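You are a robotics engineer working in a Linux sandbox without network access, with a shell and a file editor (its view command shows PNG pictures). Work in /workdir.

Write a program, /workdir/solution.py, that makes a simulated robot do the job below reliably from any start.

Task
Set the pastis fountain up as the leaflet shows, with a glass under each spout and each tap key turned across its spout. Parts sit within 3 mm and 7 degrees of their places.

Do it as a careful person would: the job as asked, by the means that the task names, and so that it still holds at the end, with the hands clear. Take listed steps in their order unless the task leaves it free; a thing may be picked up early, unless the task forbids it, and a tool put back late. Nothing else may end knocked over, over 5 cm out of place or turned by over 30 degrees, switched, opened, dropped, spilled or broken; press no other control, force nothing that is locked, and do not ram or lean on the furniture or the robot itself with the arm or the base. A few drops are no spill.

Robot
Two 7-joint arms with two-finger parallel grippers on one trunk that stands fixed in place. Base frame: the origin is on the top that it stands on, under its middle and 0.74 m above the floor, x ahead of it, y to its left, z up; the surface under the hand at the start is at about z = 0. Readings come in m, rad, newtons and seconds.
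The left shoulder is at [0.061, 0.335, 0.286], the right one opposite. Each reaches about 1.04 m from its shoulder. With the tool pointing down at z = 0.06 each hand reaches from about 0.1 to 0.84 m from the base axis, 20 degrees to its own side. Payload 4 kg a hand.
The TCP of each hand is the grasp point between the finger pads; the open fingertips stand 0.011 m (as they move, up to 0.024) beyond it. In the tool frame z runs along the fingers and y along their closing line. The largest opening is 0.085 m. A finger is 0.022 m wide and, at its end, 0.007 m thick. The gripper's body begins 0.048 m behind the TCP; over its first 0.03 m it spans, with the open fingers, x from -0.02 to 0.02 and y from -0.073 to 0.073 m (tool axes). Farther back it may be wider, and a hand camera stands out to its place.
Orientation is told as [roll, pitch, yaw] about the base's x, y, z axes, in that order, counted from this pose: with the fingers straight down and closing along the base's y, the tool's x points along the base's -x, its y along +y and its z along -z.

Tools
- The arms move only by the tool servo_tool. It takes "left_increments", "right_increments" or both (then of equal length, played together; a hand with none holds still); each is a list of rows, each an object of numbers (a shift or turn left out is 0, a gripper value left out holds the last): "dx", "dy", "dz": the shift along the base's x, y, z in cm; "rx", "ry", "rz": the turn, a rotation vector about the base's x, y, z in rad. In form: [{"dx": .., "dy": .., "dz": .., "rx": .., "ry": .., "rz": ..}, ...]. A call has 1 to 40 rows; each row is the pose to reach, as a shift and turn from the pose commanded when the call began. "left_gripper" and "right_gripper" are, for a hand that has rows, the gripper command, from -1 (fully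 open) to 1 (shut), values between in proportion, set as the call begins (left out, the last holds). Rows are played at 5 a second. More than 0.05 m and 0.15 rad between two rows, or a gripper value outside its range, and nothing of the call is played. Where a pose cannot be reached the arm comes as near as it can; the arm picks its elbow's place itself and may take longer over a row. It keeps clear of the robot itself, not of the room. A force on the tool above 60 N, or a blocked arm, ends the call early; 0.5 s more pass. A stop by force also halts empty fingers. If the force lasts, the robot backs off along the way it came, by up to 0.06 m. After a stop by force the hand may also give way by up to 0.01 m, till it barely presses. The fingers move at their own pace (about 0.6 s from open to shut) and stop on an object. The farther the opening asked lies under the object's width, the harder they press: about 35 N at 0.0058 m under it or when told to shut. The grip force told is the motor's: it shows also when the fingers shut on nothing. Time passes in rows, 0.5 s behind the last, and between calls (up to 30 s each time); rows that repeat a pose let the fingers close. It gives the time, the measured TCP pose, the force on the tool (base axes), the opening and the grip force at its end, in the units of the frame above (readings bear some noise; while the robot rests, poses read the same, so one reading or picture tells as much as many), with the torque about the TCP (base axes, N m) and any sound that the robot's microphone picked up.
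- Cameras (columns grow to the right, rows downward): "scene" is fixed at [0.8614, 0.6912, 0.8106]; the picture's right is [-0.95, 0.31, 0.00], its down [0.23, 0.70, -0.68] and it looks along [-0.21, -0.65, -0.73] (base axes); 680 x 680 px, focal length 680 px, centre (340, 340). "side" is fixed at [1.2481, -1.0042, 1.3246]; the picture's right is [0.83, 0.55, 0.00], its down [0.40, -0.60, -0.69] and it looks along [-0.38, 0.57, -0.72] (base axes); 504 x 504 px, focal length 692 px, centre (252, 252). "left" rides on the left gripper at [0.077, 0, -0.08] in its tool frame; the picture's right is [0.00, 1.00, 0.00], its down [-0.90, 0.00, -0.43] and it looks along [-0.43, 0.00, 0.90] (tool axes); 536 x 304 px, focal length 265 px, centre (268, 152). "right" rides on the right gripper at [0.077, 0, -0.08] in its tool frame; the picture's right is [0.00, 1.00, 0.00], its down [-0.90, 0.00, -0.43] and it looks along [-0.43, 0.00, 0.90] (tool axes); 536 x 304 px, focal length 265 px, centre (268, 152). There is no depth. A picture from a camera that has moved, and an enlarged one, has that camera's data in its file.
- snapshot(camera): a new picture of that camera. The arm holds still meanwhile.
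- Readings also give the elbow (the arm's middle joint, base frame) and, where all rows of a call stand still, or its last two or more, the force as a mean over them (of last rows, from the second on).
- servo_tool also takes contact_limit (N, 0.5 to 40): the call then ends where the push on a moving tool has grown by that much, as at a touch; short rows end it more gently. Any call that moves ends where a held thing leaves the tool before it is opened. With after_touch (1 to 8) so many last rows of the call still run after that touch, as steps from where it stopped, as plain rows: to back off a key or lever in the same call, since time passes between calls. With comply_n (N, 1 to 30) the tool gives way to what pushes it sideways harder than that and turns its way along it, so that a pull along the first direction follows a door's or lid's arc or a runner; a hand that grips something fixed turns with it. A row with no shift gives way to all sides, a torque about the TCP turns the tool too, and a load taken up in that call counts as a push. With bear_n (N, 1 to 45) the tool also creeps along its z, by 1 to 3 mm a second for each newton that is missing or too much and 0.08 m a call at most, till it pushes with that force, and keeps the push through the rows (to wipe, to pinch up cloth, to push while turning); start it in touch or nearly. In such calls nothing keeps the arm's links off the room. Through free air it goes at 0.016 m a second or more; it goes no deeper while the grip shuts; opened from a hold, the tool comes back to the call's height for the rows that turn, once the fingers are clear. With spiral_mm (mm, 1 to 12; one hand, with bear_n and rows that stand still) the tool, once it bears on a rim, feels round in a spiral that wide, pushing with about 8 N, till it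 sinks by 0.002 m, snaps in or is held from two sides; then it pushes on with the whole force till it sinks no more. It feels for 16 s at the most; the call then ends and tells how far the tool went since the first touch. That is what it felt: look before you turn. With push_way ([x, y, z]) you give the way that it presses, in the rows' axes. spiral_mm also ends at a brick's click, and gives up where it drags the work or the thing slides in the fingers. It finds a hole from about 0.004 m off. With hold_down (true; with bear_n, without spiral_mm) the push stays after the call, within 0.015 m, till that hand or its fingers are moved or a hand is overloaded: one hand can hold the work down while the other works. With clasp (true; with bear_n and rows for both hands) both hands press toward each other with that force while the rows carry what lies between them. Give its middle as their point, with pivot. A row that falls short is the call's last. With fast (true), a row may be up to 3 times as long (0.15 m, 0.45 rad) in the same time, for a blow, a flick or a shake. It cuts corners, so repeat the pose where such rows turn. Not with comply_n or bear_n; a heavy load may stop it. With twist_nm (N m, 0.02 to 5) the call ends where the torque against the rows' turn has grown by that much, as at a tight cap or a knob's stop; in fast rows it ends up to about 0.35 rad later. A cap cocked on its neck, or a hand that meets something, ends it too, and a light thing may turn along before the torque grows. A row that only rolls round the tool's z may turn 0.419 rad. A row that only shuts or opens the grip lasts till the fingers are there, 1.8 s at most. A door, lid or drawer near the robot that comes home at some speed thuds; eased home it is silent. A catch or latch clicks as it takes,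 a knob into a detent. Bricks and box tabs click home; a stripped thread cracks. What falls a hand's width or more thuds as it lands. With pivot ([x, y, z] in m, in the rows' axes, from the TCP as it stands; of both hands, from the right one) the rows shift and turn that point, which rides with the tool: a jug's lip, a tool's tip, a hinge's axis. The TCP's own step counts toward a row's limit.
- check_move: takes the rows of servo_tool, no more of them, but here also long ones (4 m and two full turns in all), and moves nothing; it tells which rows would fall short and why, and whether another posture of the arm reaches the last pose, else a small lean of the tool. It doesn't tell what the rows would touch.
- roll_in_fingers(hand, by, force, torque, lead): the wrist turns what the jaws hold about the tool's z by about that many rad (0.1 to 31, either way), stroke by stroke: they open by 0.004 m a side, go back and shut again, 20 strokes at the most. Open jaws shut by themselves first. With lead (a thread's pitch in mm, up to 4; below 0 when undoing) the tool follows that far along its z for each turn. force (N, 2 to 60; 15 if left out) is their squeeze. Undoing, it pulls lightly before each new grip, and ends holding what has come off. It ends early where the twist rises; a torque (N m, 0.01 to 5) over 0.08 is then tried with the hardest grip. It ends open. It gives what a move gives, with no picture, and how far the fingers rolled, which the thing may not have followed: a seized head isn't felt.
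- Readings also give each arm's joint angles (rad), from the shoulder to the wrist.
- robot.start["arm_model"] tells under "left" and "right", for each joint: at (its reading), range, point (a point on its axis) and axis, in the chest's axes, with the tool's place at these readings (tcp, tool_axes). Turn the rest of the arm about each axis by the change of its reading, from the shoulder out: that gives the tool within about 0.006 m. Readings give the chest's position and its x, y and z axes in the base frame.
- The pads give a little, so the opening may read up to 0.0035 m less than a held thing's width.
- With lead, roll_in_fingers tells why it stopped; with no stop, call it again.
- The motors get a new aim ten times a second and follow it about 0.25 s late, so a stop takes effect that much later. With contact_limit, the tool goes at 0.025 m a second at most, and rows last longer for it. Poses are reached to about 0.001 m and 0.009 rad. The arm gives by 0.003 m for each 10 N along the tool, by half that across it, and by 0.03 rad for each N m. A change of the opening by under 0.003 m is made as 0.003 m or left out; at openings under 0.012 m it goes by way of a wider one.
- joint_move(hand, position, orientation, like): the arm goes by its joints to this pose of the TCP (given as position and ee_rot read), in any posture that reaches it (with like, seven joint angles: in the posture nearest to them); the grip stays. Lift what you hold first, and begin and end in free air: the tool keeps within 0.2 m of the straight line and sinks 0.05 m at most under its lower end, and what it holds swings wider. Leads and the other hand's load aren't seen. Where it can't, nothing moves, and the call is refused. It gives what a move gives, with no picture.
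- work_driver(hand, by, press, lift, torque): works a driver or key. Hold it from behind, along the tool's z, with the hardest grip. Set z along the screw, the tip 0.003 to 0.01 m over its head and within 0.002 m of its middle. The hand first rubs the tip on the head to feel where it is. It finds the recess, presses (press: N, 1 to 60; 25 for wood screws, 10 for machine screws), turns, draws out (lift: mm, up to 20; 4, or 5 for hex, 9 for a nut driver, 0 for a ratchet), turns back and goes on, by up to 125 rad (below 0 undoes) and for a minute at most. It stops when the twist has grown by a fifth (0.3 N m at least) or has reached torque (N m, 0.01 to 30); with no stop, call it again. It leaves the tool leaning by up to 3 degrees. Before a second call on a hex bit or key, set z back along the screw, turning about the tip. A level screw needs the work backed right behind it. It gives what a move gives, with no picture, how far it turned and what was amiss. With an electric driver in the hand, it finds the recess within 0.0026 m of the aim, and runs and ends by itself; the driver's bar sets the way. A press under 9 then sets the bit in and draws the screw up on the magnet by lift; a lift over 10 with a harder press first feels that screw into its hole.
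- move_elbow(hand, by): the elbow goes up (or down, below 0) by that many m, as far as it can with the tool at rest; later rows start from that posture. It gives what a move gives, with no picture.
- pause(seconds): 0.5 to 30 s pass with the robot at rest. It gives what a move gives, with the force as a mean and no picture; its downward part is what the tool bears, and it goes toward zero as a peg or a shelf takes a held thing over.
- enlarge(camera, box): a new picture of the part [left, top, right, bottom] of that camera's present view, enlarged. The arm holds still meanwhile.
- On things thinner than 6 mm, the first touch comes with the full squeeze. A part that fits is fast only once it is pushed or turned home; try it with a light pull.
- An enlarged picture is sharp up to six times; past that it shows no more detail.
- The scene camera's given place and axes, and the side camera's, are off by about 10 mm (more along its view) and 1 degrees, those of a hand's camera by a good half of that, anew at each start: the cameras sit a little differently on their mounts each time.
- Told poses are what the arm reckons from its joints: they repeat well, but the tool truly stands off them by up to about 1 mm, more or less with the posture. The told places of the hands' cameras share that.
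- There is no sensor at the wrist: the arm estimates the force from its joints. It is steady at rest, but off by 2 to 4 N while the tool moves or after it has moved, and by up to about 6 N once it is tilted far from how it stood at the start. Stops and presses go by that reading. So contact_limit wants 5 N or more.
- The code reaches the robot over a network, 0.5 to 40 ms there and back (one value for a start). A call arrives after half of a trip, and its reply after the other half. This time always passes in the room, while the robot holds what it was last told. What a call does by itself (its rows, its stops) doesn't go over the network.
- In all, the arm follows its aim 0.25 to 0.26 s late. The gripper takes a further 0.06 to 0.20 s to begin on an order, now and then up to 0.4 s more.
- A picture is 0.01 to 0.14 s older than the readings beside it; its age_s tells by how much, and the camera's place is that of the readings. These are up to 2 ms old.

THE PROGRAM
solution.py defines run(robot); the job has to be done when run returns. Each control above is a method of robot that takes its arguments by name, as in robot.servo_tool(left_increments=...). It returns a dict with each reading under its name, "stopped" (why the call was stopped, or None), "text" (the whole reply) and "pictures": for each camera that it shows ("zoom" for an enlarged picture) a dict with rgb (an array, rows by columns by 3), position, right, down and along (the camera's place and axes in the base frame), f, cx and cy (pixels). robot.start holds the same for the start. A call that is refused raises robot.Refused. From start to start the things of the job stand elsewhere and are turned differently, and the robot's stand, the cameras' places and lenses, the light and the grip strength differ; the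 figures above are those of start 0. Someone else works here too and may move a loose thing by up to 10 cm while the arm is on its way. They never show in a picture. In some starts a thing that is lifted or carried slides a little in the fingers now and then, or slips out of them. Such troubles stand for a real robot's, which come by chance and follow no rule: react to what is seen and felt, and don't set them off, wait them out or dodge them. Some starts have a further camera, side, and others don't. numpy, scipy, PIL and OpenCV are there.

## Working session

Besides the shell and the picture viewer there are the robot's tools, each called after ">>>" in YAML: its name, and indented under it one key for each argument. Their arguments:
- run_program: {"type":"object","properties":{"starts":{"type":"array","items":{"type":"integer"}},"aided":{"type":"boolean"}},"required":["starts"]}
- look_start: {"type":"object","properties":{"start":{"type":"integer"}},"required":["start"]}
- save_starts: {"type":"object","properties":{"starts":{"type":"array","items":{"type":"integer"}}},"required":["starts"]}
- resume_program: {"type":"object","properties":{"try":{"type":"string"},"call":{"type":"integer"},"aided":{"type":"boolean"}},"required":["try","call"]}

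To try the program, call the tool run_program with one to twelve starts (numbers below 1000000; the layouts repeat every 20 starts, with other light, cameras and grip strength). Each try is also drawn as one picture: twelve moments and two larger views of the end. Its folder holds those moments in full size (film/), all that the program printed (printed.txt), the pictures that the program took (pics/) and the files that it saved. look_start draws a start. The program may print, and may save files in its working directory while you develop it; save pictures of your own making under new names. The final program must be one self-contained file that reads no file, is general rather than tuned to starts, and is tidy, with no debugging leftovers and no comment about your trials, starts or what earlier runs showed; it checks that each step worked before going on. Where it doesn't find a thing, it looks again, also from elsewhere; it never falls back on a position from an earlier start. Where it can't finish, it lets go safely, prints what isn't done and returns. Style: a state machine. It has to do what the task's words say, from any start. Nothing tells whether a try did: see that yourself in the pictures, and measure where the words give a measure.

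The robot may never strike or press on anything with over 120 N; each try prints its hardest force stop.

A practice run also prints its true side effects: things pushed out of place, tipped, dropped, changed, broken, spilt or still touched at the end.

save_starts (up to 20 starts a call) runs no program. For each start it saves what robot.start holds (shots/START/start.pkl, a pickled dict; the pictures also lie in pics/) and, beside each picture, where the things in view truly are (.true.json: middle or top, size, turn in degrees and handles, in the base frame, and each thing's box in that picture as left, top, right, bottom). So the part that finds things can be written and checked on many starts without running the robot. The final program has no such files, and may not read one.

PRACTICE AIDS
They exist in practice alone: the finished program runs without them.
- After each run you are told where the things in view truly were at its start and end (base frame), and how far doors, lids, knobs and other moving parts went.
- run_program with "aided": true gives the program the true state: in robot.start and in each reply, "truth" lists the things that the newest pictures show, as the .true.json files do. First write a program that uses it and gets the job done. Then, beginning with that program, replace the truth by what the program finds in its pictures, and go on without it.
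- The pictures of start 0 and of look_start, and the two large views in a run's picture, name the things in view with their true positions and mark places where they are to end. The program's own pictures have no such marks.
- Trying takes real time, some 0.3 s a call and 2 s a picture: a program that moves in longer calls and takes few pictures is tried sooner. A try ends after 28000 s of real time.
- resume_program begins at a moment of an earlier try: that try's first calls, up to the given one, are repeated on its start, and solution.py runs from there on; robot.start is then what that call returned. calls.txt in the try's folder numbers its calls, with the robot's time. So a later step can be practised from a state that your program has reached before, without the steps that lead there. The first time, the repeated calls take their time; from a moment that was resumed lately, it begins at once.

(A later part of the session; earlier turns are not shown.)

```bash
cd /workdir && cat build.sh && cat src/10_geom.py src/20_parts.py
```

```text
#!/bin/bash
cd /workdir
if [ "$1" = final ]; then cat src/[0-5]*.py > solution.py; else cat src/[0-5]*.py src/90_dev.py $1 > solution.py; fi
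python3 -c "import solution" && wc -l solution.py
import copy
from dataclasses import dataclass

import cv2
import numpy as np
from scipy import ndimage
from scipy.optimize import least_squares
from scipy.spatial import ConvexHull
from scipy.spatial.transform import Rotation

MM = 1e-3
UP = np.array([0.0, 0.0, 1.0])
TOOL_DOWN = np.diag([-1.0, 1.0, -1.0])


# ---------------------------------------------------------------- geometry

def unit(v):
    return v / (np.linalg.norm(v, axis=-1, keepdims=True) + 1e-12)


def turn(vector):
    return Rotation.from_rotvec(vector).as_matrix()


def turn_z(angle):
    return turn(UP * angle)


def turn_between(start, end):
    return Rotation.from_matrix(end @ start.T).as_rotvec()


def wrap(angle, period):
    return (angle + period / 2) % period - period / 2


class Pose:
    """A rigid placement: origin p, and axes in the columns of R."""

    def __init__(self, p=(0, 0, 0), R=None):
        self.p = np.array(p, float)
        self.R = np.eye(3) if R is None else np.array(R, float)

    def __matmul__(self, other):
        return Pose(self.apply(other.p), self.R @ other.R)

    def apply(self, points):
        return np.asarray(points) @ self.R.T + self.p

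    def local(self, points):
        return (np.asarray(points) - self.p) @ self.R

    def inverse(self):
        return Pose(-self.p @ self.R, self.R.T)

    def shifted(self, by):
        return Pose(self.p + by, self.R)

    def raised(self, height):
        return self.shifted(UP * height)

    @property
    def yaw(self):
        return np.arctan2(-self.R[0, 1], self.R[1, 1])

    @property
    def tilt(self):
        return np.arccos(np.clip(self.R[2, 2], -1, 1))


def upright(p, yaw=0.0):
    return Pose(p, turn_z(yaw))


def blend(start, end, share):
    return Pose(start.p + share * (end.p - start.p), turn(share * turn_between(start.R, end.R)) @ start.R)


def apart(a, b):
    """The distance between two poses, seen from above."""
    return np.linalg.norm((a.p - b.p)[:2])


# ---------------------------------------------------------------- shapes

def spread(counts):
    """Cuts each piece into that many bits; gives each bit's piece, and its middle (0 to 1) along the piece."""
    piece = np.repeat(np.arange(len(counts)), counts)
    return piece, np.concatenate([(np.arange(n) + 0.5) / max(n, 1) for n in counts])


class Turned:
    """A body of revolution. The profile is (radius, height) in mm, counter-clockwise;
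    a third entry marks a circle that shows as an edge also where it is no outline."""

    CELL = 0.25 * MM

    def __init__(self, profile, pose=None, clear=False, spacing=2.0):
        self.pose, self.clear = pose or Pose(), clear
        self.profile = np.array([q[:2] for q in profile], float) * MM
        self.crease = np.array([len(q) > 2 for q in profile])
        self.step = np.roll(self.profile, -1, 0) - self.profile
        self.normals = unit(np.c_[self.step[:, 1], -self.step[:, 0]])
        self.circle, share = spread(4 * np.ceil(self.profile[:, 0] * np.pi / 2 / (spacing * MM)).astype(int))
        self.outward = np.c_[np.cos(2 * np.pi * share), np.sin(2 * np.pi * share)]
        walls = (self.normals[:, 0] > 1e-6) * np.linalg.norm(self.step, axis=1)
        self.wall, self.share = spread(np.ceil(walls / (spacing * MM)).astype(int))
        radius, height = self.profile[self.circle].T
        self.rims = np.c_[self.outward * radius[:, None], height]
        self.corners = self.pose.apply(self.rims)
        self.low = np.array([0.0, self.profile[:, 1].min()]) - 4 * self.CELL
        cells = (self.profile - self.low) / self.CELL
        cells[self.profile[:, 0] == 0, 0] = -4
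        mask = np.zeros(np.ceil(cells.max(0))[::-1].astype(int) + 4, np.uint8)
        cv2.fillPoly(mask, [np.round((cells - 0.5) * 16).astype(np.int32)], 1, shift=4)
        self.mask = ndimage.distance_transform_edt(mask) > 2.1

    def inside(self, points):
        q = self.pose.local(points)
        col = (np.hypot(q[..., 0], q[..., 1]) - self.low[0]) / self.CELL
        row = (q[..., 2] - self.low[1]) / self.CELL
        return self.mask[np.clip(row, 0, self.mask.shape[0] - 1).astype(int),
                         np.clip(col, 0, self.mask.shape[1] - 1).astype(int)]

    def edges(self, eye):
        """Points and tangents along the circles and outlines that are edges, seen from the eye."""
        eye = self.pose.local(eye)
        sight = np.c_[self.outward @ eye[:2], np.full(len(self.rims), eye[2])] - self.profile[self.circle]
        before, after = ((sight * self.normals[i]).sum(1) > 0 for i in (self.circle - 1, self.circle))
        shown = (before != after) | (self.crease[self.circle] & (before | self.clear))
        points, tangents = [self.rims[shown]], [self.outward[shown] @ [[0, 1, 0], [-1, 0, 0]]]
        start, step, normal = self.profile[self.wall], self.step[self.wall], self.normals[self.wall]
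        cosine = (start[:, 0] - normal[:, 1] * (eye[2] - start[:, 1]) / normal[:, 0]) / (np.hypot(*eye[:2]) + 1e-9)
        shown = np.abs(cosine) < 1
        spot, step = (start + self.share[:, None] * step)[shown], step[shown]
        for side in (-1, 1):
            angle = np.arctan2(eye[1], eye[0]) + side * np.arccos(cosine[shown])
            outward = np.c_[np.cos(angle), np.sin(angle)]
            points.append(np.c_[outward * spot[:, :1], spot[:, 1]])
            tangents.append(unit(np.c_[outward * step[:, :1], step[:, 1]]))
        return self.pose.apply(np.vstack(points)), np.vstack(tangents) @ self.pose.R.T


class Block:
    """A convex body from its corners in mm."""

    clear = False

    def __init__(self, corners, creases=True, spacing=1.5):
        self.corners, self.creases = np.array(corners, float) * MM, creases
        hull = ConvexHull(self.corners)
        self.planes = hull.equations
        points, tangents, faces = [], [], []
        for i, simplex in enumerate(hull.simplices):
            for k, j in enumerate(hull.neighbors[i]):
                if j > i and self.planes[i, :3] @ self.planes[j, :3] < 0.999:
                    a, b = self.corners[np.delete(simplex, k)]
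                    count = int(np.linalg.norm(b - a) / (spacing * MM))
                    for n in range(count):
                        points.append(a + (b - a) * (n + 1) / (count + 1))
                        tangents.append(unit(b - a))
                        faces.append((i, j))
        self.points, self.tangents, self.faces = np.array(points), np.array(tangents), np.array(faces)

    def inside(self, points):
        return (points @ self.planes[:, :3].T + self.planes[:, 3]).max(-1) < -0.3 * MM

    def edges(self, eye):
        facing = (self.planes[:, :3] @ eye + self.planes[:, 3] > 0)[self.faces].sum(1)
        shown = (facing == 1) | (self.creases & (facing == 2))
        return self.points[shown], self.tangents[shown]


def box(xs, ys, zs):
    return [(x, y, z) for x in xs for y in ys for z in zs]


class Shape:
    """A part made of bodies; its origin is the middle of its underside."""

    def __init__(self, *bodies):
        self.bodies = bodies
        self.corners = np.vstack([body.corners for body in bodies])
        self.middle = (self.corners.min(0) + self.corners.max(0)) / 2
        self.height = self.corners[:, 2].max()
        self.radius = np.linalg.norm(self.corners[:, :2], axis=1).max()
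        self.core = np.linalg.norm(bodies[0].corners[:, :2], axis=1).max()
        self.opaque = [body for body in bodies if not body.clear]
        self.bounds = np.array([(body.corners.min(0), body.corners.max(0)) for body in self.opaque])

    def hides(self, points, eye):
        """Which of the points lie behind the opaque bodies, seen from the eye."""
        hidden = np.zeros(len(points), bool)
        if not self.opaque:
            return hidden
        way = unit(eye - points)
        walls = (self.bounds[:, :, None] - points) / (way + 1e-12)
        enters = np.maximum(walls.min(1).max(-1), 0.5 * MM)
        leaves = np.minimum(walls.max(1).min(-1), np.linalg.norm(eye - points, axis=1))
        for body, enter, leave in zip(self.opaque, enters, leaves):
            hit = np.flatnonzero((leave > enter) & ~hidden)
            if len(hit):
                steps = np.linspace(0, 1, int(np.clip((leave - enter)[hit].max() / (0.6 * MM), 4, 150)))
                along = enter[hit, None] + (leave - enter)[hit, None] * steps
                hidden[hit] = body.inside(points[hit, None] + along[..., None] * way[hit, None]).any(1)
        return hidden

    def seen_from(self, eye, most=2000):
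        """Points and tangents along the edges that show from the eye."""
        points, tangents = (np.vstack(column) for column in zip(*(body.edges(eye) for body in self.bodies)))
        pick = np.linspace(0, len(points) - 1, min(most, len(points))).astype(int)
        pick = pick[~self.hides(points[pick], eye)]
        return points[pick], tangents[pick]


# ---------------------------------------------------------------- the fountain's parts

TABLE, BOARD = 0.0, 12 * MM
QUARTER = np.pi / 2
DIAGONALS = [turn_z(QUARTER * (k + 0.5)) for k in range(4)]


def rod(start, end, radius):
    along = unit(end - start)
    across = unit(np.cross(along, [0.3, 0.7, 0.1]))
    length = np.linalg.norm(end - start)
    return Turned([(0, 0), (radius, 0), (radius, length), (0, length)],
                  Pose(start * MM, np.c_[across, np.cross(along, across), along]))


def foot_shape():
    ring = [(20.4, 16, 1), (23.9, 16, 1), (23.9, 20.6), (21.4, 20.6)]
    return Shape(Turned([(0, 0), (114, 0), (114, 13.4), (112.4, 16), (0, 16)], spacing=4),
                 Turned([(0, 16), (27.9, 16, 1), (26.8, 19.5), (0, 19.5)]),
                 Block(box((-5.5, 5.5), (-5.5, 5.5), (19.5, 42.3))),
                 *(Turned(ring, Pose(R[:, 0] * 80 * MM)) for R in DIAGONALS))


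def stem_shape():
    return Shape(Turned([(0, 0), (22, 0, 1), (22, 3.4), (14.1, 24.7), (7.9, 30.2), (12, 39.2), (12.9, 40.2),
                         (12, 41.2), (12, 55), (12.9, 56), (12, 57), (7.1, 76.6), (14, 85.6), (14, 88.7, 1),
                         (0, 88.7)]),
                 Block(box((-5.4, 5.4), (-5.4, 5.4), (88.7, 102)), spacing=1.0))


def glass_shape():
    return Shape(Turned([(0, 0), (18.4, 0), (19.1, 1.5), (19, 10), (21.8, 33.7, 1), (21.95, 35.1, 1),
                         (25.9, 74, 1), (24, 74, 1), (16.85, 11.8, 1), (0, 11.8)], clear=True))


def crown_shape():
    bodies = [Turned([(0, 0), (16.6, 0), (19, 3.3), (19, 15.2), (21, 22.2), (21, 25, 1), (9, 25), (9, 42),
                      (7, 46, 1), (0, 46)])]
    tap = [(0, 6), (8.95, 6), (8.95, 24, 1), (6.6, 24, 1), (5, 21), (5, 8), (0, 8)]
    for out in (R[:, 0] for R in DIAGONALS):
        bodies += [Turned(tap, Pose(out * 60 * MM)),
                   rod(out * 17 + UP * 14, out * 53 + UP * 14, 3.7),
                   rod(out * 67 + UP * 14, out * 75.7 + UP * 13, 2.9),
                   rod(out * 77.9 + UP * 11.5, out * 80.1 + UP * 5, 2.9)]
    return Shape(*bodies)


def key_shape():
    wing = [(5, 2.9, 18.6), (13, 2.9, 26.9), (11.5, 2.9, 34.6), (10.3, 1.6, 36.9)]
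    return Shape(Turned([(0, 0), (3.4, 0), (4.7, 2.6), (4.7, 16), (7.9, 16), (7.9, 17.7), (0, 19.5)], spacing=1.1),
                 Block([q for x, y, z in wing for q in box((-x, x), (-y, y), (z,))], creases=False, spacing=1.0))


def seal_shape():
    return Shape(Turned([(9.95, 0, 1), (21, 0, 1), (21, 5, 1), (9.95, 5, 1)]))


def globe_shape():
    slopes = np.linspace(-np.arccos(22.5 / 54.9), np.arccos(28 / 54.9), 17)
    belly = list(zip(54.9 * np.cos(slopes), 56.5 + 44.5 * np.sin(slopes)))
    return Shape(Turned([(9.55, 0), (22.5, 0), (22.5, 16, 1), (9.55, 16, 1)]),
                 Turned([(0, 16), *belly, (28, 110, 1), (25, 110, 1), (25, 95), (0, 95)], clear=True))


def strainer_shape():
    return Shape(Turned([(0, 0), (21, 0), (24.35, 5.5), (24.35, 28), (28.5, 28), (28.5, 30), (27, 30), (27, 41, 1),
                         (25, 41, 1), (25, 30), (22.4, 30), (22.4, 3.3), (0, 3.3)]))


def lid_shape():
    return Shape(Turned([(0, 0), (22.3, 0), (24.15, 3.1), (24.15, 8), (29, 8), (29, 9), (20.2, 16), (4, 19.3),
                         (4, 23.2), (7.9, 24.2), (7.9, 32.5), (5.9, 35), (0, 35)]))


def is_brass(r, g, b):
    return b < 0.55 * g < 0.6 * r


def is_black(r, g, b):
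    return max(r, g, b) < 75


def is_red(r, g, b):
    return r > 1.5 * max(g, b)


def is_steel(r, g, b):
    return b > 0.6 * r


def spots(radius, height):
    return np.array([turn_z(k * QUARTER / 2) @ [radius, 0, height] for k in range(8)]) * MM


@dataclass(eq=False)
class Kind:
    """A kind of part: how it looks, and how it is gripped and fitted. Lengths are in m."""

    name: str
    shape: Shape
    period: float = 0.0     # the turn after which it looks the same; 0 if it is round
    colour: tuple = ()      # a test of red, green and blue, and the spots where it holds
    plain: float = 0.7      # how well its edges agree with a picture of it, as a rule
    stands: float = BOARD   # the height of its underside where it is laid out
    width: float = 0.0      # across the fingers
    opening: float = 0.0    # of the fingers before and after the grip
    pinch: float = 0.0      # height of the fingertips over its underside
    depth: float = 0.0      # how far it sinks from the mouth of its place to its seat
    play: float = 0.6 * MM  # how far it may be off its line as it enters
    stand_off: float = 0.0  # how far aside it is held so that its place shows


FOOT = Kind("foot", foot_shape(), QUARTER, plain=0.85, stands=TABLE)
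STEM = Kind("stem", stem_shape(), QUARTER, (is_brass, spots(6, 60)), 0.7,
            width=0.0121, opening=0.030, pinch=0.091, depth=0.0225, play=0.45 * MM, stand_off=0.035)
GLASS = Kind("glass", glass_shape(), 0, (), 0.6,
             width=0.0515, opening=0.070, pinch=0.062, depth=0.005, play=0.8 * MM, stand_off=0.045)
CROWN = Kind("crown", crown_shape(), QUARTER, (is_brass, spots(14, 22)), 0.65,
             width=0.0415, opening=0.060, pinch=0.013, depth=0.0137, play=0.45 * MM, stand_off=0.035)
KEY = Kind("tap key", key_shape(), np.pi, (is_black, spots(0.5, 30)), 0.7, stands=0.014,
           width=0.0059, opening=0.026, pinch=0.023, depth=0.016, stand_off=0.015)
SEAL = Kind("seal", seal_shape(), 0, (is_red, spots(15.5, 4)), 0.85, stands=0.022,
            width=0.0418, opening=0.058, pinch=0.002, depth=0.021, stand_off=0.035)
GLOBE = Kind("globe", globe_shape(), 0, (), 0.65,
             width=0.0573, opening=0.075, pinch=0.099, depth=0.016, stand_off=0.080)
STRAINER = Kind("strainer", strainer_shape(), 0, (is_steel, spots(12, 25)), 0.8,
                width=0.0573, opening=0.072, pinch=0.0315, depth=0.028, stand_off=0.050)
LID = Kind("lid", lid_shape(), 0, (is_brass, spots(21, 13)), 0.75,
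           width=0.0161, opening=0.035, pinch=0.024, depth=0.008, stand_off=0.050)


@dataclass(eq=False)
class Place:
    """Where a part belongs: on which earlier place, and how it sits in that part's frame."""

    kind: Kind
    base: "Place"
    seat: Pose


def leaflet():
    """The places in the order of the leaflet's steps."""
    foot = Place(FOOT, None, Pose())
    stem = Place(STEM, foot, Pose(UP * 19.7 * MM))
    glasses = [Place(GLASS, foot, Pose(R @ [80 * MM, 0, 16 * MM])) for R in DIAGONALS]
    crown = Place(CROWN, stem, Pose(UP * 88.3 * MM))
    keys = [Place(KEY, crown, Pose(R @ [60 * MM, 0, 8 * MM], R @ turn_z(QUARTER))) for R in DIAGONALS]
    seal = Place(SEAL, crown, Pose(UP * 25 * MM))
    globe = Place(GLOBE, crown, Pose(UP * 30 * MM))
    strainer = Place(STRAINER, globe, Pose(UP * 82 * MM))
    lid = Place(LID, strainer, Pose(UP * 33 * MM))
    return [foot, stem, *glasses, crown, *keys, seal, globe, strainer, lid]


@dataclass(eq=False)
class Part:
    """A part as it was last seen."""

    kind: Kind
    pose: Pose

    @property
    def corners(self):
        return self.pose.apply(self.kind.shape.corners)

    @property
    def middle(self):
        return self.pose.apply(self.kind.shape.middle)

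    def overlaps(self, other):
        """Whether the two would fill the same room."""
        mine, theirs = self.kind.shape, other.kind.shape
        if np.linalg.norm((self.middle - other.middle)[:2]) < 0.6 * (mine.core + theirs.core):
            return self.corners[:, 2].min() < other.corners[:, 2].max() - 4 * MM
        return False
```

```bash
cd /workdir && cat src/30_vision.py src/40_hand.py
```

```text
# ---------------------------------------------------------------- seeing

class View:
    """A picture, the place of its camera, and the pixels that the hand's own load and fingers cover."""

    def __init__(self, picture, mount=None):
        axes = np.c_[picture["right"], picture["down"], picture["along"]]
        self.told = Pose(picture["position"], Rotation.from_matrix(axes).as_matrix())
        self.mount = mount or Pose()
        self.focal, self.centre = picture["f"], np.array([picture["cx"], picture["cy"]])
        self.image = cv2.GaussianBlur(picture["rgb"].astype(np.float32), (0, 0), 0.6)
        self.free = np.zeros(self.image.shape[:2], np.uint8)
        self.free[3:-3, 3:-3] = 1
        self.grains = {}

    @property
    def pose(self):
        return self.told @ self.mount

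    def project(self, points):
        q = self.pose.local(points)
        return self.centre + self.focal * q[..., :2] / np.maximum(q[..., 2:], 0.005)

    def scale(self, point):
        """Pixels for each m, at that point."""
        return self.focal / max(self.pose.local(point)[2], 0.02)

    def covered(self, outlines):
        """The same view, less the pixels behind each of these sets of points."""
        view = copy.copy(self)
        view.free = self.free.copy()
        for points in outlines:
            hull = cv2.convexHull(np.round(self.project(points)).astype(np.int32))
            cv2.fillConvexPoly(view.free, hull, 0)
            cv2.polylines(view.free, [hull], True, 0, max(3, round(3 * MM * self.scale(points.mean(0)))))
        return view

    def cells(self, pixels):
        rows, cols = self.free.shape
        return np.clip(pixels[..., 1], 0, rows - 1).astype(int), np.clip(pixels[..., 0], 0, cols - 1).astype(int)

    def shows(self, points):
        return self.free[self.cells(self.project(points))] > 0

    def normals(self, points, tangents):
        along = unit(self.project(points + tangents * 1e-4) - self.project(points))
        return np.c_[-along[:, 1], along[:, 0]]

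    def edges_of(self, shape, pose, others=()):
        """The edge points of a shape that should show in this view, and their normals in the picture."""
        eye = self.pose.p
        points, tangents = shape.seen_from(pose.local(eye))
        points, tangents = pose.apply(points), tangents @ pose.R.T
        keep = self.shows(points)
        for other in others:
            keep[keep] = ~other.kind.shape.hides(other.pose.local(points[keep]), other.pose.local(eye))
        return points[keep], self.normals(points[keep], tangents[keep])

    def grain(self, blur):
        """For each pixel a complex number: its angle is twice that of the edge there, its size (0 to 1)
        tells how plain that edge is."""
        blur = round(float(np.clip(blur, 0.7, 6.0)), 1)
        if blur not in self.grains:
            gx, gy = (cv2.Sobel(self.image, cv2.CV_32F, dx, 1 - dx, scale=1 / 8) for dx in (1, 0))
            xx, yy, xy = (cv2.GaussianBlur(g.sum(-1), (0, 0), blur) for g in (gx * gx, gy * gy, gx * gy))
            self.grains[blur] = (xx - yy + 2j * xy) / (xx + yy + 3 * np.percentile(xx + yy, 30) + 4)
        return self.grains[blur]

    def edge_offsets(self, points, normals, window):
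        """How many pixels along its normal the picture's edge lies from each point, and a weight for each."""
        steps = np.arange(-window - 1.5, window + 1.51, 0.5)
        sideways = np.array([-1.5, 0, 1.5])[:, None] * (normals[:, None, None, ::-1] * [1, -1])
        probes = self.project(points)[:, None, None] + steps[:, None, None] * normals[:, None, None] + sideways
        probes = (probes - 0.5).astype(np.float32).reshape(len(points), -1, 2)
        strips = cv2.remap(self.image, probes, None, cv2.INTER_LINEAR, borderMode=cv2.BORDER_REPLICATE)
        strips = strips.reshape(len(points), len(steps), 3, 3).mean(2)
        slope = np.linalg.norm(strips[:, 2:] - strips[:, :-2], axis=-1)
        before, here, after, steps = slope[:, :-2], slope[:, 1:-1], slope[:, 2:], steps[2:-2]
        merit = here * ((here >= before) & (here > after)) * np.exp(-0.5 * (steps / (0.6 * window)) ** 2)
        best = np.arange(len(points)), merit.argmax(1)
        a, b, c = before[best], here[best], after[best]
        offsets = steps[best[1]] + 0.25 * (a - c) / np.minimum(a - 2 * b + c, -1e-6)
        return np.where(merit[best] > 2, offsets, 0), np.where(merit[best] > 2, b / (b + 12), 0)


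def scan(shape, pose, shifts, views, blur, others=(), samples=160):
    """For each shift of the pose: how well (-1 to 1) the shape's edges run along edges in the views."""
    total, count = np.zeros(len(shifts)), np.zeros(len(shifts))
    for view in views:
        eye = view.pose.p
        points, tangents = shape.seen_from(pose.local(eye), samples)
        points, tangents = pose.apply(points), tangents @ pose.R.T
        open_to_view = np.ones(len(points), bool)
        for other in others:
            open_to_view &= ~other.kind.shape.hides(other.pose.local(points), other.pose.local(eye))
        across = np.conj(view.normals(points, tangents) @ [1, 1j]) ** 2
        cells = view.cells(view.project(points + shifts[:, None]))
        seen = view.free[cells] * open_to_view
        grain = view.grain(blur * view.scale(pose.apply(shape.middle)))
        total += ((grain[cells] * across).real * seen).mean(1)
        count += seen.mean(1)
    return total / np.maximum(count, 0.3 * len(views))


def agreement(shape, pose, views, others=()):
    return scan(shape, pose, np.zeros((1, 3)), views, 0.0, others, 800)[0]


def fit(shape, pose, views, slack, reach=3 * MM, others=(), prior=None):
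    """The pose that lays the shape's edges on those of the views, which are sought within a reach.
    slack is the likely error of the prior pose: three shifts and three turns."""
    prior, stiffness = prior or pose, np.asarray(slack, float) ** -2
    for window in reach * np.array([1, 0.7, 0.4, 0.25, 0.15]):
        rows, gaps, weights, widths = [], [], [], []
        for view in views:
            points, normals = view.edges_of(shape, pose, others)
            if len(points):
                pixels = max(2.0, window * view.scale(pose.apply(shape.middle)))
                offsets, strengths = view.edge_offsets(points, normals, pixels)
                q = view.pose.local(points)
                push = view.focal / q[:, 2:] * np.c_[normals, -(normals * q[:, :2]).sum(1) / q[:, 2]] @ view.pose.R.T
                rows.append(np.c_[push, np.cross(points - pose.p, push)])
                gaps.append(offsets)
                weights.append(strengths)
                widths.append(np.full(len(points), pixels / 4))
        if not rows:
            break
        rows, gaps, weights, widths = (np.concatenate(column) for column in (rows, gaps, weights, widths))
        drift = np.r_[pose.p - prior.p, turn_between(prior.R, pose.R)]
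        step = np.zeros(6)
        for _ in range(10):
            trust = 0.2 * weights / (1 + ((rows @ step - gaps) / widths) ** 2)
            step = np.linalg.solve(rows.T @ (trust[:, None] * rows) + np.diag(stiffness),
                                   rows.T @ (trust * gaps) - stiffness * drift)
        pose = Pose(pose.p + step[:3], turn(step[3:]) @ pose.R)
    return pose


def solve_mount(views, poses):
    """The mount that makes the poses of the foot in these views one upright pose on the table; and that pose."""
    seen = [view.pose.inverse() @ pose for view, pose in zip(views, poses)]

    def unpack(x):
        return Pose(x[:3], turn(x[3:6])), upright([x[6], x[7], TABLE], x[8])

    def misfit(x):
        mount, foot = unpack(x)
        errors = [x[:3] / (6 * MM), x[3:6] / 0.012]
        for view, relative in zip(views, seen):
            pose = view.told @ mount @ relative
            errors += [(pose.p - foot.p) / (0.4 * MM), turn_between(foot.R, pose.R) / 0.002]
        return np.concatenate(errors)

    first = np.r_[np.zeros(6), poses[0].p[:2], poses[0].yaw]
    return unpack(least_squares(misfit, first, x_scale=MM, loss="soft_l1", f_scale=2).x)


def grid(half, step):
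    line = np.arange(-half + step / 2, half, step)
    return np.array([(x, y, 0) for x in line for y in line])


def standing(shift, yaw=0.2, height=0.1 * MM):
    """The slack of a part that stands upright."""
    return np.array([shift, shift, height, 1e-4, 1e-4, yaw])


def has_colour(part, views):
    """Whether the part has its colour in most of the views that show it."""
    if not part.kind.colour:
        return True
    test, points = part.kind.colour[0], part.pose.apply(part.kind.colour[1])
    votes = [test(*np.median(view.image[view.cells(view.project(points[shown]))], axis=0))
             for view in views for shown in [view.shows(points)] if shown.any()]
    return 2 * sum(votes) >= len(votes)


def likeness(part, views, others=()):
    """How well the views agree with a part: about 1 where it is, and under a half where it is not."""
    return agreement(part.kind.shape, part.pose, views, others) / part.kind.plain * has_colour(part, views)


def search(kind, views, centre, half, heights, others=(), most=6):
    """The likeliest standing parts of a kind in a square about a point, as (likeness, part), the best first."""
    tile = min(half, 0.04)
    step = min(max(2.5 * MM, kind.shape.radius / 25), tile / 4)
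    yaws = np.arange(0, kind.period or 0.1, np.clip(2.5 * step / kind.shape.radius, 0.1, 0.4))
    shifts, peaks = grid(tile, step), []
    side = round(np.sqrt(len(shifts)))
    for middle in grid(tile * np.ceil(half / tile), 2 * tile) + [*centre[:2], 0]:
        near = [view for view in views if view.shows(middle + grid(1.5 * tile, tile)).any()]
        for height in heights if near else ():
            poses = [upright(middle + UP * height, yaw) for yaw in yaws]
            scores = np.array([scan(kind.shape, pose, shifts, near, 0.6 * step) for pose in poses])
            best = scores.max(0)
            for i in np.flatnonzero(best == ndimage.maximum_filter(best.reshape(side, side), 7).ravel()):
                peaks.append((best[i], Part(kind, poses[scores[:, i].argmax()].shifted(shifts[i]))))
    parts = []
    for _, part in sorted(peaks, key=lambda peak: -peak[0])[:40 * most]:
        if (len(parts) < most and all(np.linalg.norm(part.pose.p - other.pose.p) > 6 * MM for other in parts)
                and has_colour(part, views) and not any(part.overlaps(other) for other in others)):
            parts.append(part)
    for part in parts:
        part.pose = fit(kind.shape, part.pose, views, standing(0.01, 0.3 if kind.period else 1e-4), others=others)
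    return sorted(((likeness(part, views, others), part) for part in parts), key=lambda find: -find[0])


# ---------------------------------------------------------------- moving

FULL_OPENING = 0.085
TOUCH = 6.0


class Trouble(Exception):
    """A step did not go as it should."""


class Slipped(Trouble):
    """The load has left the fingers."""


def fingertip(width):
    """How far the fingertips stand beyond the TCP at that opening."""
    swing = (width / 2 - 0.005) / 0.057
    return 0.024 - 0.0526 * (1 - np.sqrt(1 - swing ** 2))


def finger_blocks(width):
    """The corners, in the tool frame, of three convex pieces for each finger."""
    tip, half = fingertip(width) / MM, width / 2 / MM
    pieces = [box((-12, 12), (half, half + 9), (tip - 39, tip + 1)),
              box((-9, 9), (half + 6, half + 16), (tip - 45, tip - 4)),
              box((-20, 20), (half + 1, half + 22), (tip - 38,)) + box((-20, 20), (5, 74), (-50,))]
    return [np.array(piece) * [MM, side * MM, MM] for piece in pieces for side in (-1, 1)]


def pointing_down(position, yaw):
    return Pose(position, turn_z(yaw) @ TOOL_DOWN)


class Hand:
    """One arm with its gripper and camera. readings is shared between the hands."""

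    def __init__(self, robot, side, readings):
        self.robot, self.side, self.readings = robot, side, readings
        self.sign = 1 if side == "left" else -1
        self.aim = self.pose
        self.load = None
        self.mount = Pose()
        self.camera = View(robot.start["pictures"][side])
        self.lens = self.pose.inverse() @ self.camera.told
        model = robot.start["arm_model"][side]
        joints = np.array(model["point"])
        self.shoulder = joints[1] + robot.start["chest position"]
        self.wrist = -UP * np.linalg.norm(joints[5] - model["tcp"])
        self.reach = np.linalg.norm(joints[3] - joints[1]) + np.linalg.norm(joints[5] - joints[3]) - 0.008

    def read(self, name):
        return np.array(self.readings[f"{self.side}_{name}"])

    @property
    def pose(self):
        return Pose(self.read("position"), Rotation.from_euler("xyz", self.read("ee_rot")).as_matrix() @ TOOL_DOWN)

    @property
    def width(self):
        return float(self.read("width"))

    def yaw_of(self, pose):
        """The tool's yaw, counted within this wrist's range."""
        return self.sign * QUARTER + wrap(pose.yaw - self.sign * QUARTER, 2 * np.pi)

    def reaches(self, pose):
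        return (np.linalg.norm(pose.apply(self.wrist) - self.shoulder) < self.reach
                and -0.25 < self.sign * self.yaw_of(pose) < np.pi + 0.25)

    def within_reach(self, pose):
        """The pose, drawn toward the shoulder on its level as far as is needed to reach it."""
        arm = pose.apply(self.wrist) - self.shoulder
        excess = np.linalg.norm(arm[:2]) - np.sqrt(self.reach ** 2 - arm[2] ** 2)
        return pose.shifted(-unit(arm * [1, 1, 0]) * max(0.0, excess))

    def play(self, poses, opening=None, **options):
        """Goes through the poses, one for each row. Tells why the robot stopped early, if it did."""
        steps = [np.r_[(pose.p - self.aim.p) * 100, turn_between(self.aim.R, pose.R)] for pose in poses]
        options[f"{self.side}_increments"] = [dict(zip(("dx", "dy", "dz", "rx", "ry", "rz"), map(float, step)))
                                              for step in steps]
        if opening is not None:
            options[f"{self.side}_gripper"] = float(np.clip(1 - 2 * opening / FULL_OPENING, -1, 1))
        reply = self.robot.servo_tool(**options)
        self.readings.update(reply)
        exact = not reply["stopped"] and "bear_n" not in options and np.linalg.norm(self.pose.p - poses[-1].p) < 4 * MM
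        self.aim = blend(poses[-1], self.pose, 0.25) if exact else self.pose
        if self.load and self.width < self.load.kind.width - 3 * MM:
            raise Slipped(f"the {self.load.kind.name} has left the fingers")
        return reply["stopped"]

    def line(self, start, goal, stride):
        """Rows from one pose to another that begin and end gently."""
        spin = self.yaw_of(goal) - self.yaw_of(start)
        unspun = Pose(goal.p, turn_z(-spin) @ goal.R)
        rows = max(np.linalg.norm(goal.p - start.p) / stride,
                   (abs(spin) + np.linalg.norm(turn_between(start.R, unspun.R))) / 0.11)
        shares = np.linspace(0, 1, int(np.ceil(1.3 * rows + 1e-6)) + 1)[1:]
        poses = []
        for share in shares - 0.3 * np.sin(2 * np.pi * shares) / (2 * np.pi):
            pose = blend(start, unspun, share)
            poses.append(Pose(pose.p, turn_z(spin * share) @ pose.R))
        return poses

    def go(self, *goals, opening=None):
        """Moves through free air by way of these poses, and comes to rest."""
        poses = [self.aim]
        for goal in goals:
            poses += self.line(poses[-1], goal, 0.025 if self.load else 0.04)
        poses = poses[1:] + [goals[-1]]
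        for first in range(0, len(poses), 24):
            stopped = self.play(poses[first:first + 24], opening)
            if stopped or np.linalg.norm(self.pose.p - poses[:first + 24][-1].p) > 5 * MM:
                raise Trouble(f"the {self.side} hand did not get there: {stopped or 'out of reach'}")

    def feel(self, goal, stride=4 * MM):
        """Moves slowly to a pose; tells whether it touched something on the way."""
        poses = self.line(self.aim, goal, max(stride, np.linalg.norm(goal.p - self.aim.p) / 28))
        return bool(self.play(poses + [goal], contact_limit=TOUCH))

    def set_fingers(self, opening):
        self.play([self.aim], opening)

    def look(self, kind, pose, radius=None):
        """An enlarged view of a part, or of a ball of that radius about a pose's origin."""
        self.camera.told, self.camera.mount = self.pose @ self.lens, self.mount
        if radius is None:
            pixels = self.camera.project(pose.apply(kind.shape.corners))
            margin = 8 * MM * self.camera.scale(pose.p)
        else:
            pixels, margin = self.camera.project(pose.p)[None], radius * self.camera.scale(pose.p)
        size = np.array(self.camera.free.shape[::-1])
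        half = np.minimum(max((np.ptp(pixels, axis=0) / 2 + margin) / size).clip(1 / 12), 0.5) * size
        middle = np.clip((pixels.min(0) + pixels.max(0)) / 2, half, size - half)
        corners = [int(round(v)) for v in (*(middle - half), *(middle + half))]
        return self.view_of(self.robot.enlarge(camera=self.side, box=corners)["pictures"]["zoom"])

    def look_around(self):
        return self.view_of(self.robot.snapshot(camera=self.side)["pictures"][self.side])

    def view_of(self, picture):
        return View(picture, self.mount).covered(self.pose.apply(block) for block in finger_blocks(self.width))
```

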